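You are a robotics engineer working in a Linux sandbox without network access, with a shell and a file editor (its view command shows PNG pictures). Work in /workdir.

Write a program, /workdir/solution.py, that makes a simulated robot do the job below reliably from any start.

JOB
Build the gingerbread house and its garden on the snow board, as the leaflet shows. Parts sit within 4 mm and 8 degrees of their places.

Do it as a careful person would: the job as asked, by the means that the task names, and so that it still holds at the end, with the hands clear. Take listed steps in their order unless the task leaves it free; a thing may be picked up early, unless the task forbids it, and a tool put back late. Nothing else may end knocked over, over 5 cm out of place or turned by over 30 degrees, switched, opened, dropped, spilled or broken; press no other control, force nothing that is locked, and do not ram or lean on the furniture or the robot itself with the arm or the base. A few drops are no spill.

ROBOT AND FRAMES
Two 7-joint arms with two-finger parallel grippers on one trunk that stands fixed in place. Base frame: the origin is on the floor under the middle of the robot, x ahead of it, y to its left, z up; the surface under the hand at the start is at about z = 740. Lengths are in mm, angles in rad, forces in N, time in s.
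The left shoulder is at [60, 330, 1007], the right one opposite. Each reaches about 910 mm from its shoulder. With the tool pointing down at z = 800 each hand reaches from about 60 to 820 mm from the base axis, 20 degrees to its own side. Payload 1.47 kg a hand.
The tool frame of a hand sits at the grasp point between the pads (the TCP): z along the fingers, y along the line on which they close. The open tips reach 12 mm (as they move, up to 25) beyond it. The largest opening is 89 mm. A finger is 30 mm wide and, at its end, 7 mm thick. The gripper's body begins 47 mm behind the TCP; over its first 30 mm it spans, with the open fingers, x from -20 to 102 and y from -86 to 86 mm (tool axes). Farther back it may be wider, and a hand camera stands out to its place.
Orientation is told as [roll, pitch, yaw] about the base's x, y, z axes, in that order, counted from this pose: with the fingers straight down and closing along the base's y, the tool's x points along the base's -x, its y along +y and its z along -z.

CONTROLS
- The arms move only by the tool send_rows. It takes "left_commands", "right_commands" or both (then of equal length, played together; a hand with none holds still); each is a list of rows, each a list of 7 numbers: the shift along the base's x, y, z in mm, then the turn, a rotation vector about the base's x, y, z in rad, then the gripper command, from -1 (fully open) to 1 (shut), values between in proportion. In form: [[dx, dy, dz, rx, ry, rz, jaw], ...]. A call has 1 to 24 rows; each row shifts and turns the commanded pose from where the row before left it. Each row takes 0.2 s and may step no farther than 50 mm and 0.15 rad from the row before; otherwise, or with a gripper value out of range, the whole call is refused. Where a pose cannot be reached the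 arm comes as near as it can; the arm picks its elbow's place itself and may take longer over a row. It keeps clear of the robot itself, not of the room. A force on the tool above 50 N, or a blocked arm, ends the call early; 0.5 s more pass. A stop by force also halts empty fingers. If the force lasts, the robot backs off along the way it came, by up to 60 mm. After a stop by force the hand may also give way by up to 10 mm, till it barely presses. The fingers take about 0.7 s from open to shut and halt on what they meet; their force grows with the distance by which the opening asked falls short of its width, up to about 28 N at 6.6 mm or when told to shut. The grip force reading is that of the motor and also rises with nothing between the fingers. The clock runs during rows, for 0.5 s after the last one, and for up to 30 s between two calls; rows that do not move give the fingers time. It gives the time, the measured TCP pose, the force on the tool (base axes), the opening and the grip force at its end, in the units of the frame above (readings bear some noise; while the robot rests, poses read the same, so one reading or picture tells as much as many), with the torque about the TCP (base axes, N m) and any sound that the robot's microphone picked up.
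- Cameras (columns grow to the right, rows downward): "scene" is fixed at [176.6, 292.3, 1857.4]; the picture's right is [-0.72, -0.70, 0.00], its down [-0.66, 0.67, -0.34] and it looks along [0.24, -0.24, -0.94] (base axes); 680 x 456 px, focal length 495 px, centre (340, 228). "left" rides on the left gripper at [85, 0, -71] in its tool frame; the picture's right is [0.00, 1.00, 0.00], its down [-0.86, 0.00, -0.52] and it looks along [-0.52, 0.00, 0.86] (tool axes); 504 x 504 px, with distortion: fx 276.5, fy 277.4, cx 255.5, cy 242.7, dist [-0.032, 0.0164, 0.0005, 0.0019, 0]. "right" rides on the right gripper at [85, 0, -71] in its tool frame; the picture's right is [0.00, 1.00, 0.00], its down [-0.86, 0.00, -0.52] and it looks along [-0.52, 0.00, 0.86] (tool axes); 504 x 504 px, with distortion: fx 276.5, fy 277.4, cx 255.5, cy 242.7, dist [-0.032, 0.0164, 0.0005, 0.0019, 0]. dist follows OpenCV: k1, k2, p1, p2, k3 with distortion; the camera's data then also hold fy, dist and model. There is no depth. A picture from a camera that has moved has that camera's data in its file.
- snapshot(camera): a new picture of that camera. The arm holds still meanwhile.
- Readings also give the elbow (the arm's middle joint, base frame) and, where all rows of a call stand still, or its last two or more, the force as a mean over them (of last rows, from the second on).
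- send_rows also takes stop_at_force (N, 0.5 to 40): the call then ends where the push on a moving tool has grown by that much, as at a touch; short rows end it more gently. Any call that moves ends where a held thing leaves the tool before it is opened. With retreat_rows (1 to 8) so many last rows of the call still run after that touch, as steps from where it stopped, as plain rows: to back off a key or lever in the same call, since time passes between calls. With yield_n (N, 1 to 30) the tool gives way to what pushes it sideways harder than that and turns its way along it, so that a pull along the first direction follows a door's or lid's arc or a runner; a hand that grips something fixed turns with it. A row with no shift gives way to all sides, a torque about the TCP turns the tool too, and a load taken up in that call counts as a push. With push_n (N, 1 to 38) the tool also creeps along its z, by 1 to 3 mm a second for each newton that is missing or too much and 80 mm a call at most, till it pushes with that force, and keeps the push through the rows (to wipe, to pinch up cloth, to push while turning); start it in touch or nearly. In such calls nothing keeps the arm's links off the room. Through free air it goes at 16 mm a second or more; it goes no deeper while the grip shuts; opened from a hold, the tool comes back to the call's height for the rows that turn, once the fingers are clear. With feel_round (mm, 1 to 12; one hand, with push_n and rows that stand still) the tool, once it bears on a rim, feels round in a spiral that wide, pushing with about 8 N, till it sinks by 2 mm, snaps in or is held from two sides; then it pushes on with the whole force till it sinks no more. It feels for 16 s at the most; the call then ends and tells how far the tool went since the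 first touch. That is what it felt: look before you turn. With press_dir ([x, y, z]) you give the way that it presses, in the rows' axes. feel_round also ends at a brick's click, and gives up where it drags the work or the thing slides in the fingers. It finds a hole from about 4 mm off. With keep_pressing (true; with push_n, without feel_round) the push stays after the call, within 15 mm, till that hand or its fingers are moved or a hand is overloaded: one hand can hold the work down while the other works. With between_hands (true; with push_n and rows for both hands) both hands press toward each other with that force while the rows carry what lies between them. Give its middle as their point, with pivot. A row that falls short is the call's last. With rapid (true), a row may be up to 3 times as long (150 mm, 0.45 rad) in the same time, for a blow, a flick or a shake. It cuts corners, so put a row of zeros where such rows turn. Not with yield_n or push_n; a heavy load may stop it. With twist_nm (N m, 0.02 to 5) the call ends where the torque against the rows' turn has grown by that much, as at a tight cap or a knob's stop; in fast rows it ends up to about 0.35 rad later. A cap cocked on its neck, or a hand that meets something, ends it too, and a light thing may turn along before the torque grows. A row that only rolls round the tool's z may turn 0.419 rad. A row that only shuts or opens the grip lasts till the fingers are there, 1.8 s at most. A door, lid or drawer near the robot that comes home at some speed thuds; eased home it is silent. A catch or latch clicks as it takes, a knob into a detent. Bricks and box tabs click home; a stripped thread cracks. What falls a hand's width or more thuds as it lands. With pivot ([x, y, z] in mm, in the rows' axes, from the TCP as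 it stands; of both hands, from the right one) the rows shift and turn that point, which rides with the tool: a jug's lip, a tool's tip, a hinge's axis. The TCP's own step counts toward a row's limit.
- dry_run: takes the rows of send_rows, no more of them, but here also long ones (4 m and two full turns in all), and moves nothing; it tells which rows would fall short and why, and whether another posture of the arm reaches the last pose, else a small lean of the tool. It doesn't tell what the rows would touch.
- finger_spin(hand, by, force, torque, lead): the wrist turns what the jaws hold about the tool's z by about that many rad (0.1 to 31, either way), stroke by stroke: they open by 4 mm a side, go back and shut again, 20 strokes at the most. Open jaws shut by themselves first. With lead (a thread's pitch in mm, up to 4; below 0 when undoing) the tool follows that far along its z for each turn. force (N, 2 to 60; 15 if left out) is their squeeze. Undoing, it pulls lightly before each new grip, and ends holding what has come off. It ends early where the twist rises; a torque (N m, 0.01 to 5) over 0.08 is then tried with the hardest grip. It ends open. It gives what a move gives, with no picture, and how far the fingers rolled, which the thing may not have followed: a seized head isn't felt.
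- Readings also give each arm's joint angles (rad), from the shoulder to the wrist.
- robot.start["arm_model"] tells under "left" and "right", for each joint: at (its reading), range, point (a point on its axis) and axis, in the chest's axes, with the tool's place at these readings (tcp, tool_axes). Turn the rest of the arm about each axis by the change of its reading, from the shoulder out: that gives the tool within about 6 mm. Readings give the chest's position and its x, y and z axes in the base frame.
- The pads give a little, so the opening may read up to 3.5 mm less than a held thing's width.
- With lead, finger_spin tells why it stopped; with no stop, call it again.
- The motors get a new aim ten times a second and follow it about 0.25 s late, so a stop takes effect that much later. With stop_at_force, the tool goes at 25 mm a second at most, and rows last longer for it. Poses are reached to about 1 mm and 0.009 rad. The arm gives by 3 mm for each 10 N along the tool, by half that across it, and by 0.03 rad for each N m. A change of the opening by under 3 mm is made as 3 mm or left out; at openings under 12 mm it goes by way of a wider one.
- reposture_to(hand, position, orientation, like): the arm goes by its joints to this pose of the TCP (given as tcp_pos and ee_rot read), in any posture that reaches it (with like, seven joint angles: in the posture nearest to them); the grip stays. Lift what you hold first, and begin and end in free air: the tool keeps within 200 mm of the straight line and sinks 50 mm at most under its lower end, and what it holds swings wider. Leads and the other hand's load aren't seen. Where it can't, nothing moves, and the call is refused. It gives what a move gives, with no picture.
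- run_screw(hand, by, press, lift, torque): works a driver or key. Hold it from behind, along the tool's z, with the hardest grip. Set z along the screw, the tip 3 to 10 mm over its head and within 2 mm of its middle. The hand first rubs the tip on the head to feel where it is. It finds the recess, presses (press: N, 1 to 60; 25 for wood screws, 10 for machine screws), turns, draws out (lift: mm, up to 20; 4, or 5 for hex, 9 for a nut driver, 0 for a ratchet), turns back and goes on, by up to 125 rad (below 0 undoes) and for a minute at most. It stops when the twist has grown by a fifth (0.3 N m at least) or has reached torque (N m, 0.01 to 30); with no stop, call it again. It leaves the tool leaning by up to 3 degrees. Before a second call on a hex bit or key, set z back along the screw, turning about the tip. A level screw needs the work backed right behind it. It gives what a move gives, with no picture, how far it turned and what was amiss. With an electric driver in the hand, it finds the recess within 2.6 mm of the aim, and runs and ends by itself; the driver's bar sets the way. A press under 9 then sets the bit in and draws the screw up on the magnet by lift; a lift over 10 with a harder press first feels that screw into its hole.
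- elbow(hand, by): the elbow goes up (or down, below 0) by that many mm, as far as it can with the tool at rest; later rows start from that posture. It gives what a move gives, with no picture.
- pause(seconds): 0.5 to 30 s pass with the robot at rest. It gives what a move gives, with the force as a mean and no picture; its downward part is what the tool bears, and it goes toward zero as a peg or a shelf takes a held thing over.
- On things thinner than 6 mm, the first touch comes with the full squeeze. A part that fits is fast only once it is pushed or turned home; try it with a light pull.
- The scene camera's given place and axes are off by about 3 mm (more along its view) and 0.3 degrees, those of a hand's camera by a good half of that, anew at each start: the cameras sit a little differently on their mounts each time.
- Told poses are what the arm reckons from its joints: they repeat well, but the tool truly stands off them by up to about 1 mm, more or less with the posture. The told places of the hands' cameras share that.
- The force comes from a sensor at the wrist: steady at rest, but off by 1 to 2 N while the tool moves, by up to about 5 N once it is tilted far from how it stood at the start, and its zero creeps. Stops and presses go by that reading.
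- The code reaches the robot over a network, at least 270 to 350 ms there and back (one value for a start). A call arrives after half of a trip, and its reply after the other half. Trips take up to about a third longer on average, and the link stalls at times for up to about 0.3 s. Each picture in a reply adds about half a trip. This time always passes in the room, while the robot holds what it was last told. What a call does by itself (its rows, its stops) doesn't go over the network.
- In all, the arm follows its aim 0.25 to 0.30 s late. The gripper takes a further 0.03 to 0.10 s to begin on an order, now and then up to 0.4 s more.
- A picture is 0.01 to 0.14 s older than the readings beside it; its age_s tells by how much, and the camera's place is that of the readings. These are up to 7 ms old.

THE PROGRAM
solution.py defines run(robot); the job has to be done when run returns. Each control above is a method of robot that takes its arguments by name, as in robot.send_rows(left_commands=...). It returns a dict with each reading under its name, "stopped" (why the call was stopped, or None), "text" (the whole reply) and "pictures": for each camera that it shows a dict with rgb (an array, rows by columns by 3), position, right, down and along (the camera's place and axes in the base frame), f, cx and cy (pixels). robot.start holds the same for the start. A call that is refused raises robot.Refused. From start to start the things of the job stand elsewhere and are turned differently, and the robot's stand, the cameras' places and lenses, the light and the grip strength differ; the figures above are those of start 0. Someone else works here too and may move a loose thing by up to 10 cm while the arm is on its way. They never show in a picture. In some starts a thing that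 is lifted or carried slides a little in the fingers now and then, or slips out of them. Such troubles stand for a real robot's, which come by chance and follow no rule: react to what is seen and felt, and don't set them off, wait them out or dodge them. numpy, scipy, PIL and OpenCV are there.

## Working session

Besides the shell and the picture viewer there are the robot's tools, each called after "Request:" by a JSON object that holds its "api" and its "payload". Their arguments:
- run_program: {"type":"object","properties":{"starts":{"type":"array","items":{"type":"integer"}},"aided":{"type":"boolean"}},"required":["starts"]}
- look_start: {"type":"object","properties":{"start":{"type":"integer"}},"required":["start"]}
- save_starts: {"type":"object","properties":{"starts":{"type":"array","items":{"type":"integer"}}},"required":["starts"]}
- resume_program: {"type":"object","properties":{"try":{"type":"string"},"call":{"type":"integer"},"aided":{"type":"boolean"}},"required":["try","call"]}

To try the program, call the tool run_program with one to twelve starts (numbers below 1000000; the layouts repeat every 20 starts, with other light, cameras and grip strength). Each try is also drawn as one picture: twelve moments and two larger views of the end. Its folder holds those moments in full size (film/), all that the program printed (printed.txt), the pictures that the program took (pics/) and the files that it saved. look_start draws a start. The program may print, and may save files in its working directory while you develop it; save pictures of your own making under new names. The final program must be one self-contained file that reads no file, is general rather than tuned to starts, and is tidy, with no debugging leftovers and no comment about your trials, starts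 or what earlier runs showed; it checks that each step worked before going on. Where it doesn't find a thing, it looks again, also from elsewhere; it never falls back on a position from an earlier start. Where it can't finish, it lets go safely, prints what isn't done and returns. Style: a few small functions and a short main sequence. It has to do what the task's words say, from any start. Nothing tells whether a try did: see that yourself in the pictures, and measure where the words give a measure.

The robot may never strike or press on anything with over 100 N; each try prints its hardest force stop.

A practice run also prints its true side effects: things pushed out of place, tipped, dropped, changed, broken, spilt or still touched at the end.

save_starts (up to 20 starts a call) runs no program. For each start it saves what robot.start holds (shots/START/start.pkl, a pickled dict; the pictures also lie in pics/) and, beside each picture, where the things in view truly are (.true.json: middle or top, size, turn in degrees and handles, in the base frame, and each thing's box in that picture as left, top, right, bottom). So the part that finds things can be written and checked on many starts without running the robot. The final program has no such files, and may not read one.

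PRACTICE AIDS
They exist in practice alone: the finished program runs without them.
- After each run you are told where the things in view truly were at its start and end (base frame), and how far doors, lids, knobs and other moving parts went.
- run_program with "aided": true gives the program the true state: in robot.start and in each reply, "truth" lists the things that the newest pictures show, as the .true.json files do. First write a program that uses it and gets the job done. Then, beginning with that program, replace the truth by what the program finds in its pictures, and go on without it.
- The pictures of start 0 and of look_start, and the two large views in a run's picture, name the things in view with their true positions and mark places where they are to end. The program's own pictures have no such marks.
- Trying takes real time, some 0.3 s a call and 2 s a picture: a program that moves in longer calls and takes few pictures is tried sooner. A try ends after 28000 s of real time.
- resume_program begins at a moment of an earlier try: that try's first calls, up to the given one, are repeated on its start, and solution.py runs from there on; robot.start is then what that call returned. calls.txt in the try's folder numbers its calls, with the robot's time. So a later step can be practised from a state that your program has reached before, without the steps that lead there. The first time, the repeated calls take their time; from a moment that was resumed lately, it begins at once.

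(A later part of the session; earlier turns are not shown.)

```bash
cd /workdir && cat src/f_dev.py make.py dev.py lg.sh ev.py rv.py t4.py; python3 make.py
```

```text
# DEV-BEGIN
import os, pickle, warnings
warnings.simplefilter("ignore")
np.set_printoptions(precision=2, suppress=True, linewidth=200)
STATE = {"t": 0.0, "pic": 0, "calls": 0, "truth": {}, "records": []}
LOG = open("log.txt", "w") if os.environ.get("NOLOG") is None else None
def log(*a):
    print(f"[{STATE['t']:6.1f} c{STATE['calls']} p{STATE['pic']}]", *a, file=LOG, flush=True)
def vec(p):
    return np.r_[p[:3, 3], Rotation.from_matrix(p[:3, :3]).as_euler("xyz", degrees=True)].round(1)
class Logged:
    def __init__(s, robot): s.robot, s.start, s.Refused = robot, robot.start, robot.Refused
    def __getattr__(s, name):
        def call(**kw):
            STATE["calls"] += 1
            r = getattr(s.robot, name)(**kw)
            STATE["t"] = r.get("t", STATE["t"])
            if name == "snapshot":
                STATE["pic"] += 1
                if r.get("truth"): STATE["truth"] = r["truth"]
            if r["stopped"] and "as much as was asked" not in r["stopped"]: log("   STOP", name, r["stopped"])
            extra = [l for l in r["text"].split("\n") if l and not l.startswith(("t:", "left_", "right_", "chest", "stopped", "every row", "left joints allow", "right joints allow"))]
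            if extra and name not in ("snapshot", "dry_run"): log("   TEXT", [e[:200] for e in extra])
            return r
        return call
def truth(robot): return [(t["name"], t["centre"], t["yaw"], t["tilt"]) for t in STATE["truth"]]
def dots(view):
    out = [np.zeros((0, 3), np.float32)]
    for colour, uv, n in fit.outlines:
        o, c = edge_offsets(view, colour, uv, n, 2)
        out.append(np.c_[uv, c & (np.abs(o) < 1)].astype(np.float32))
    return np.vstack(out)
def record(view, thing, pose):
    STATE["records"].append(dict(pic=STATE["pic"], name=thing.name, prior=thing.pose, pose=pose, view=view.pose, tool=view.hand[1], dots=dots(view)))
    if LOG: pickle.dump(STATE["records"], open("records.pkl", "wb"))
TRUE_NAME = {"gable": "gable wall", "wall": "side wall", "door": "chocolate door panel", "fence": "biscuit fence", "lower tree": "lower tree piece", "upper tree": "upper tree piece"}
def error(part):
    name = TRUE_NAME.get(part.name, TRUE_NAME.get(part.name.split()[-1], part.name))
    pts = np.vstack([s.points for s in part.solids]); mid = carry(part.pose, (pts.min(0) + pts.max(0)) / 2)
    ts = [t for t in STATE["truth"] if t["name"] == name]
    if not ts: return "true: -"
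    t = min(ts, key=lambda t: np.linalg.norm(t["centre"] - mid))
    return f"true: {(part.pose[:3, :3].T @ (t['centre'] - mid)).round(1)} yaw {(t['yaw'] - heading(part.pose) + 90) % 180 - 90:.0f} tilt {t['tilt']}/{np.degrees(np.arccos(part.pose[2, 2])):.0f}"
def finish(robot, builder):
    robot.snapshot(camera="scene")
    log("END", truth(robot))
    pickle.dump(STATE["truth"], open("end.pkl", "wb"))
    print(" \n" * 1200)
# DEV-END
import glob,re,sys
s=''.join(open(f).read() for f in sorted(glob.glob('/workdir/src/*.py')))
if 'final' in sys.argv:
    s=re.sub(r'\n*# DEV-BEGIN.*?# DEV-END\n','\n',s,flags=re.S)
    s=''.join(l for l in s.splitlines(True) if '# DEV' not in l)
open('/workdir/solution.py','w').write(s); compile(s,'solution.py','exec'); print(s.count('\n'),'lines')
import glob,json,os,pickle,sys,time
os.environ['NOLOG']='1'
import numpy as np, cv2
exec(compile(''.join(open(f).read() for f in sorted(glob.glob('/workdir/src/*.py'))),'/workdir/solution.py','exec'))
from geo import load,save
def tile(ims,cols,out='/workdir/tmp/a.png'):
    ims=list(ims)
    while len(ims)%cols: ims.append(ims[0]*0)
    save(out,np.vstack([np.hstack(ims[i:i+cols]) for i in range(0,len(ims),cols)]))
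class Fake:
    def __init__(s,n): s.start=pickle.load(open(f'/workdir/shots/{n%20}/start.pkl','rb'))
def layout(n):
    th={}
    for c in ['scene','left','right']:
        for t in json.load(open(f'/workdir/shots/{n%20}/pics/000_{c}.true.json'))['things']: th[(t['name'],tuple(t['centre']))]=t
    by={}
    for (k,c),t in sorted(th.items()): by.setdefault(k,[]).append(t)
    return by
def true_scene(n,scene):
    L=layout(n); b=L['snow board'][0]; scene.board.local=at(*b['centre'][:2],760,yaw=b['yaw'])
    def rack(name,names,local):
        ts=[t for k in names for t in L.get(k,[])]
        t=ts[0]; c=np.mean([t['centre'] for t in ts],0); return at(*c[:2],758,yaw=t['yaw'])@at(*(-np.array(local)))
    scene.things[1].local=rack('w',['gable wall'],(0,38)); scene.things[2].local=rack('g',['chocolate door panel'],(-55,-20))
    for p,t in zip([p for p in scene.parts if p.name=='roof panel'],L['roof panel']): p.local=at(*t['centre'][:2],740,yaw=t['yaw'])
    for p in scene.parts:
        if 'lolli' in p.name:
            t=L[p.name][0]; p.local=at(*t['centre'][:2],751,yaw=t['yaw']-90)@at(x=16,pitch=78)
        if p.name=='candy stick': p.local=at(b['centre'][0]+175,b['centre'][1]+70,758,yaw=71+n*40)
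    scene.things[3].local=at(b['centre'][0]+290,b['centre'][1]-200,740,yaw=-90)
    for t in scene.things: t.found=True
PAL=dict(blue=(60,110,220),white=(255,255,255),ginger=(150,70,10),wood=(230,180,100),green=(0,190,0),red=(255,0,0),yellow=(255,255,0),pink=(255,120,220))
def classes(v):
    im=sum(v.maps[k][...,None]*np.array(c) for k,c in PAL.items())+(v.maps['neutral']-v.maps['white'])[...,None]*90
    return im.clip(0,255).astype(np.uint8)[::-1,::-1]
def pics(d): return sorted((f for f in glob.glob(d+'/pics/*.png') if not f.split('/')[-1].startswith('000')),key=lambda f:int(f.split('/')[-1].split('_')[0]))
def survey_views(d):
    out=[]
    for s in pickle.load(open(d+'/survey.pkl','rb')):
        p=load(pics(d)[s['pic']-1]); g=white_balance(p['rgb']); m,sh=camera_offset(View(p,g),s['tool']); v=View(p,g,m); v.hand=hand_solid(89),s['tool']; v.share=sh; v.pic=p; out.append(v)
    return out
def up(im): return np.ascontiguousarray(im.astype(np.uint8)[::-1,::-1])
#!/bin/bash
sed 's/  */ /g; s/\[ /[/g; s/ \]/]/g; s/-0\. /0 /g; s/ 0\. / 0 /g' $1/log.txt | cut -c1-${2:-170}
# python3 ev.py RUN : true end errors in the true board frame (aided runs)
import pickle,sys,glob,numpy as np,re,os
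G=[('gable wall',0,68,815,0),('gable wall',0,-22,815,0),('side wall',43,23,790,90),('side wall',-43,23,790,90),('chocolate door panel',0,-35,778,0),('roof panel',44,23,856.5,90),('roof panel',-44,23,856.5,90),
 ('lower tree piece',-113,-22,775,0),('lower tree piece',113,-22,775,0),('upper tree piece',-113,-22,795,90),('upper tree piece',113,-22,795,90),('biscuit fence',-85,-82,770,0),('biscuit fence',85,-82,770,0),('red lollipop',-27,-80,775.5,None),('yellow lollipop',27,-80,775.5,None)]
for d in sorted(glob.glob(f'runs/{sys.argv[1]}*')):
    if not os.path.exists(d+'/end.pkl'): print(d,'no end'); continue
    T=pickle.load(open(d+'/end.pkl','rb')); b=[t for t in T if t['name']=='snow board'][0]; a=np.radians(b['yaw']); R=np.array([[np.cos(a),np.sin(a)],[-np.sin(a),np.cos(a)]])
    out=[];bad=0
    for n,x,y,z,yaw in G:
        c=[(np.r_[R@(np.array(t['centre'][:2])-b['centre'][:2])+[0,-2]-[x,y],t['centre'][2]-z],t) for t in T if t['name']==n]
        if not c: out.append(n[:5]+' ?'); continue
        e,t=min(c,key=lambda c:np.linalg.norm(c[0])); tilt=t['tilt']-(45 if 'roof' in n else 0); m=np.linalg.norm(e)
        if m>3 or abs(tilt)>5: out.append(f'{n[:7]}{x:+d} {e.round().astype(int).tolist()} tilt {tilt}'); bad+=m>4.5 or abs(tilt)>8
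    L=open(d+'/log.txt').read()
    print(d[5:],'OK ' if not bad else 'BAD',re.findall(r'\[ *([\d.]+) c',L)[-1],'s fails',L.count('FAIL'),'thuds',L.count('thud'),'|','; '.join(out))
# python3 rv.py RUN pic,pic,... [cols] [size] [crop u0,v0,u1,v1 in the turned picture]
from dev import *
d=sys.argv[1]; sel=[int(x) for x in sys.argv[2].split(',')]; cols=int(sys.argv[3]) if len(sys.argv)>3 else 3; size=int(sys.argv[4]) if len(sys.argv)>4 else 600
crop=[int(x) for x in sys.argv[5].split(',')] if len(sys.argv)>5 else [0,0,504,504]
R=pickle.load(open(d+'/records.pkl','rb')); ims=[]
for k in sel:
    v=View(load(pics(d)[k-1])); s=size/(crop[2]-crop[0])
    im=cv2.resize(up(v.rgb)[crop[1]:crop[3],crop[0]:crop[2]],None,fx=s,fy=s,interpolation=cv2.INTER_CUBIC)
    if not os.environ.get('RAW'):
      for j,r in enumerate([r for r in R if r['pic']==k]):
        for u,w,ok in r['dots']:
            cv2.circle(im,(int(((503-u-crop[0]+.5)*s-.5)*16),int(((503-w-crop[1]+.5)*s-.5)*16)),16,((0,255,0),(0,255,255))[j%2] if ok else (255,0,0),-1,shift=4)
    cv2.putText(im,str(k),(5,20),0,.7,(255,0,0),2); ims.append(im)
tile(ims,cols)
from dev import *
for n in map(int,sys.argv[1:]) if len(sys.argv)>1 else range(20):
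    B=Builder(Fake(n)); t=time.time()
    try: true_scene(n,B.scene)
    except Exception as e: print(n,'layout incomplete',repr(e)); continue
    roofs=[p for p in B.scene.parts if p.solids[0] is ROOF]
    if (roofs[0].middle[1] > roofs[1].middle[1]) != (B.scene.board.pose[1, 0] < 0): roofs[0].goals, roofs[1].goals = roofs[1].goals, roofs[0].goals
    out=[]; board=B.scene.board.pose
    for p in B.scene.parts:
        seats=[Seat(p,B.scene.board,g) for g in p.goals]
        c,arm,grip,goal=B.plan(p,p.pose,p.grips,seats)
        if p.solids[0] is ROOF: B.free_spots.append(p.middle[:2])
        if arm: out.append(f'{arm.side[0].upper()}{p.grips.index(grip)}:{c:.1f}')
        else: out.append('FAIL-'+p.name); goal=seats[0]
        if STICK in p.solids and c>4:
            places = [at(*spot, yaw=yaw) @ LYING for spot in B.free_spots for yaw in range(0, 360, 45)]
            costs = [B.plan(p, place, p.grips[:1], seats[::2])[0] for place in places]
            goals = [Seat(p,None,place) for place, cost in zip(places, costs) if cost < min(costs) + 1]
            gs=ball_grips((0, 25, -25, 180, 155, 205), (0, 20, -20))
            c2,a2,g2,_=B.plan(p,p.pose,gs,goals)
            out.append(f'(turn {min(costs):.1f} n{len(goals)} {c2:.1f})')
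        p.put(board@goal.goal,B.scene.board)
    print(n,vec(B.scene.board.pose)[[0,1,5]],' '.join(out),round(time.time()-t),flush=True)
1115 lines
```

Request:
{"api": "run_program", "payload": {"starts": [100,101,106,117], "aided": true}}

```text
start 100: the program ran to its end; ended at 1806 s after 860 calls; force stops 0; side effects: none; picture: runs/018_start100/film.png
truly, at the start (base frame, mm): snow board middle [415.0, 99.0, 750.0], turned -92.0 degrees; gable wall middle [566.0, 405.0, 814.0], turned -92.0 degrees; gable wall middle [604.0, 403.0, 814.0], turned -92.0 degrees; chocolate door panel middle [465.0, -135.0, 777.0], turned -90.0 degrees; lower tree piece middle [424.0, -240.0, 774.0], turned -90.0 degrees; lower tree piece middle [464.0, -240.0, 774.0], turned -90.0 degrees; biscuit fence middle [505.0, -135.0, 769.0], turned -90.0 degrees; biscuit fence middle [545.0, -136.0, 769.0], turned -90.0 degrees; side wall middle [490.0, 407.0, 777.0], turned -92.0 degrees; roof panel middle [347.0, 465.0, 751.0], turned -115.0 degrees; upper tree piece middle [504.0, -240.0, 781.0], turned -90.0 degrees; side wall middle [528.0, 406.0, 777.0], turned -92.0 degrees; roof panel middle [317.0, -147.0, 751.0], turned -86.0 degrees; upper tree piece middle [544.0, -241.0, 781.0], turned -90.0 degrees; red lollipop middle [578.0, -44.0, 748.0], turned -138.0 degrees; yellow lollipop middle [260.0, 78.0, 748.0], turned -23.0 degrees
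truly, at the end (base frame, mm): snow board middle [415.0, 99.0, 750.0], turned -92.0 degrees; gable wall middle [395.0, 100.0, 815.0], turned 88.0 degrees; gable wall middle [484.0, 97.0, 815.0], turned 88.0 degrees; chocolate door panel middle [382.0, 100.0, 778.0], turned 88.0 degrees; lower tree piece middle [398.0, 213.0, 775.0], turned -92.0 degrees; lower tree piece middle [391.0, -13.0, 775.0], turned 89.0 degrees; biscuit fence middle [338.0, 187.0, 770.0], turned 88.0 degrees; biscuit fence middle [332.0, 17.0, 770.0], turned 88.0 degrees; side wall middle [441.0, 142.0, 790.0], turned 178.0 degrees; roof panel middle [442.0, 142.0, 856.0], turned 178.0 degrees; upper tree piece middle [398.0, 214.0, 795.0], turned 179.0 degrees; side wall middle [438.0, 56.0, 790.0], turned 178.0 degrees; roof panel middle [438.0, 55.0, 856.0], turned -2.0 degrees; upper tree piece middle [392.0, -13.0, 795.0], turned 179.0 degrees; red lollipop middle [337.0, -147.0, 748.0], turned -106.0 degrees; yellow lollipop middle [338.0, 74.0, 776.0], turned 48.0 degrees
lollipop is not built in: it does not go in
The yellow lollipop is not built in: it does not go in

start 101: the program ran to its end; ended at 1642 s after 854 calls; force stops 0; side effects: none; picture: runs/018_start101/film.png
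truly, at the start (base frame, mm): snow board middle [426.0, -66.0, 750.0], turned -84.0 degrees; gable wall middle [579.0, 218.0, 814.0], turned -82.0 degrees; gable wall middle [617.0, 223.0, 814.0], turned -82.0 degrees; chocolate door panel middle [520.0, -290.0, 777.0], turned -90.0 degrees; lower tree piece middle [480.0, -395.0, 774.0], turned -90.0 degrees; lower tree piece middle [520.0, -395.0, 774.0], turned -90.0 degrees; biscuit fence middle [560.0, -290.0, 769.0], turned -90.0 degrees; biscuit fence middle [600.0, -290.0, 769.0], turned -90.0 degrees; side wall middle [504.0, 207.0, 777.0], turned -82.0 degrees; roof panel middle [371.0, 254.0, 751.0], turned 174.0 degrees; upper tree piece middle [560.0, -395.0, 781.0], turned -90.0 degrees; side wall middle [541.0, 212.0, 777.0], turned -82.0 degrees; roof panel middle [374.0, -452.0, 751.0], turned 106.0 degrees; upper tree piece middle [600.0, -395.0, 781.0], turned -90.0 degrees; red lollipop middle [694.0, -195.0, 748.0], turned -12.0 degrees; yellow lollipop middle [692.0, -373.0, 748.0], turned 13.0 degrees
truly, at the end (base frame, mm): snow board middle [426.0, -66.0, 750.0], turned -84.0 degrees; gable wall middle [407.0, -69.0, 816.0], turned -84.0 degrees; gable wall middle [495.0, -59.0, 816.0], turned -84.0 degrees; chocolate door panel middle [499.0, -290.0, 761.0], turned -91.0 degrees; lower tree piece middle [395.0, 45.0, 775.0], turned 96.0 degrees; lower tree piece middle [418.0, -181.0, 775.0], turned -84.0 degrees; biscuit fence middle [337.0, 10.0, 770.0], turned 96.0 degrees; biscuit fence middle [356.0, -160.0, 770.0], turned 96.0 degrees; roof panel middle [446.0, -20.0, 856.0], turned -174.0 degrees; upper tree piece middle [396.0, 45.0, 795.0], turned 6.0 degrees; roof panel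 middle [456.0, -107.0, 856.0], turned 6.0 degrees; upper tree piece middle [417.0, -180.0, 795.0], turned 6.0 degrees; red lollipop middle [346.0, -48.0, 775.0], turned 12.0 degrees; yellow lollipop middle [350.0, -101.0, 776.0], turned 54.0 degrees; candy stick middle [445.0, -64.0, 891.0], turned 96.0 degrees
 in: no grip reaches both its place and its goal
The roof panel is not built in: it does not go in

start 106: the program ran to its end; ended at 1072 s after 568 calls; force stops 0; side effects: none; picture: runs/018_start106/film.png
truly, at the start (base frame, mm): snow board middle [510.0, -64.0, 750.0], turned 82.0 degrees; gable wall middle [628.0, 214.0, 814.0], turned -85.0 degrees; gable wall middle [666.0, 217.0, 814.0], turned -85.0 degrees; chocolate door panel middle [564.0, -327.0, 777.0], turned -80.0 degrees; lower tree piece middle [544.0, -437.0, 774.0], turned -80.0 degrees; lower tree piece middle [583.0, -430.0, 774.0], turned -80.0 degrees; biscuit fence middle [604.0, -320.0, 769.0], turned -80.0 degrees; biscuit fence middle [643.0, -312.0, 769.0], turned -80.0 degrees; side wall middle [552.0, 208.0, 777.0], turned -85.0 degrees; roof panel middle [430.0, 187.0, 751.0], turned -166.0 degrees; upper tree piece middle [622.0, -423.0, 781.0], turned -80.0 degrees; side wall middle [590.0, 211.0, 777.0], turned -85.0 degrees; roof panel middle [406.0, -315.0, 751.0], turned -90.0 degrees; upper tree piece middle [662.0, -416.0, 781.0], turned -80.0 degrees; red lollipop middle [399.0, -455.0, 748.0], turned 44.0 degrees; yellow lollipop middle [646.0, -491.0, 755.0], turned -5.0 degrees
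truly, at the end (base frame, mm): snow board middle [510.0, -64.0, 750.0], turned 82.0 degrees; gable wall middle [530.0, -66.0, 815.0], turned -98.0 degrees; gable wall middle [440.0, -54.0, 815.0], turned -98.0 degrees; lower tree piece middle [515.0, -179.0, 775.0], turned -98.0 degrees; lower tree piece middle [544.0, 46.0, 775.0], turned 82.0 degrees; biscuit fence middle [578.0, -159.0, 770.0], turned -98.0 degrees; biscuit fence middle [601.0, 11.0, 770.0], turned -98.0 degrees; side wall middle [479.0, -103.0, 790.0], turned -7.0 degrees; roof panel middle [492.0, -17.0, 856.0], turned 172.0 degrees; upper tree piece middle [515.0, -178.0, 795.0], turned -7.0 degrees; roof panel middle [479.0, -103.0, 856.0], turned -8.0 degrees; upper tree piece middle [543.0, 48.0, 795.0], turned -8.0 degrees; red lollipop middle [582.0, -99.0, 776.0], turned 176.0 degrees; yellow lollipop middle [608.0, -50.0, 765.0], turned -113.0 degrees; candy stick middle [486.0, -60.0, 891.0], turned 82.0 degrees

start 117: the program ran to its end; ended at 1853 s after 930 calls; force stops 0; side effects: none; picture: runs/018_start117/film.png
truly, at the start (base frame, mm): snow board middle [464.0, 63.0, 750.0], turned 95.0 degrees; gable wall middle [708.0, 307.0, 814.0], turned -98.0 degrees; gable wall middle [746.0, 302.0, 814.0], turned -98.0 degrees; chocolate door panel middle [585.0, -181.0, 777.0], turned -80.0 degrees; lower tree piece middle [564.0, -291.0, 774.0], turned -80.0 degrees; lower tree piece middle [603.0, -284.0, 774.0], turned -80.0 degrees; biscuit fence middle [624.0, -174.0, 769.0], turned -80.0 degrees; biscuit fence middle [664.0, -167.0, 769.0], turned -80.0 degrees; side wall middle [633.0, 317.0, 777.0], turned -98.0 degrees; roof panel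 middle [496.0, 419.0, 751.0], turned 58.0 degrees; upper tree piece middle [643.0, -277.0, 781.0], turned -80.0 degrees; side wall middle [671.0, 312.0, 777.0], turned -98.0 degrees; roof panel middle [418.0, -262.0, 751.0], turned -179.0 degrees; upper tree piece middle [682.0, -270.0, 781.0], turned -80.0 degrees; red lollipop middle [748.0, -271.0, 748.0], turned 173.0 degrees; yellow lollipop middle [346.0, -160.0, 748.0], turned 144.0 degrees
truly, at the end (base frame, mm): snow board middle [465.0, 64.0, 750.0], turned 95.0 degrees; gable wall middle [710.0, 307.0, 815.0], turned -98.0 degrees; gable wall middle [392.0, 58.0, 816.0], turned -85.0 degrees; chocolate door panel middle [497.0, 67.0, 778.0], turned 95.0 degrees; lower tree piece middle [494.0, -47.0, 775.0], turned -85.0 degrees; lower tree piece middle [476.0, 178.0, 775.0], turned 95.0 degrees; biscuit fence middle [551.0, -14.0, 770.0], turned -85.0 degrees; biscuit fence middle [537.0, 156.0, 770.0], turned -85.0 degrees; side wall middle [442.0, 20.0, 790.0], turned 5.0 degrees; roof panel middle [495.0, 362.0, 751.0], turned 59.0 degrees; upper tree piece middle [494.0, -46.0, 795.0], turned 5.0 degrees; side wall middle [672.0, 312.0, 777.0], turned -98.0 degrees; roof panel middle [405.0, -25.0, 808.0], turned 19.0 degrees; upper tree piece middle [477.0, 179.0, 795.0], turned 5.0 degrees; red lollipop middle [406.0, -279.0, 748.0], turned 144.0 degrees; yellow lollipop middle [540.0, 96.0, 776.0], turned -22.0 degrees
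lollipop is not built in: it does not go in
The yellow lollipop is not built in: it does not go in
```

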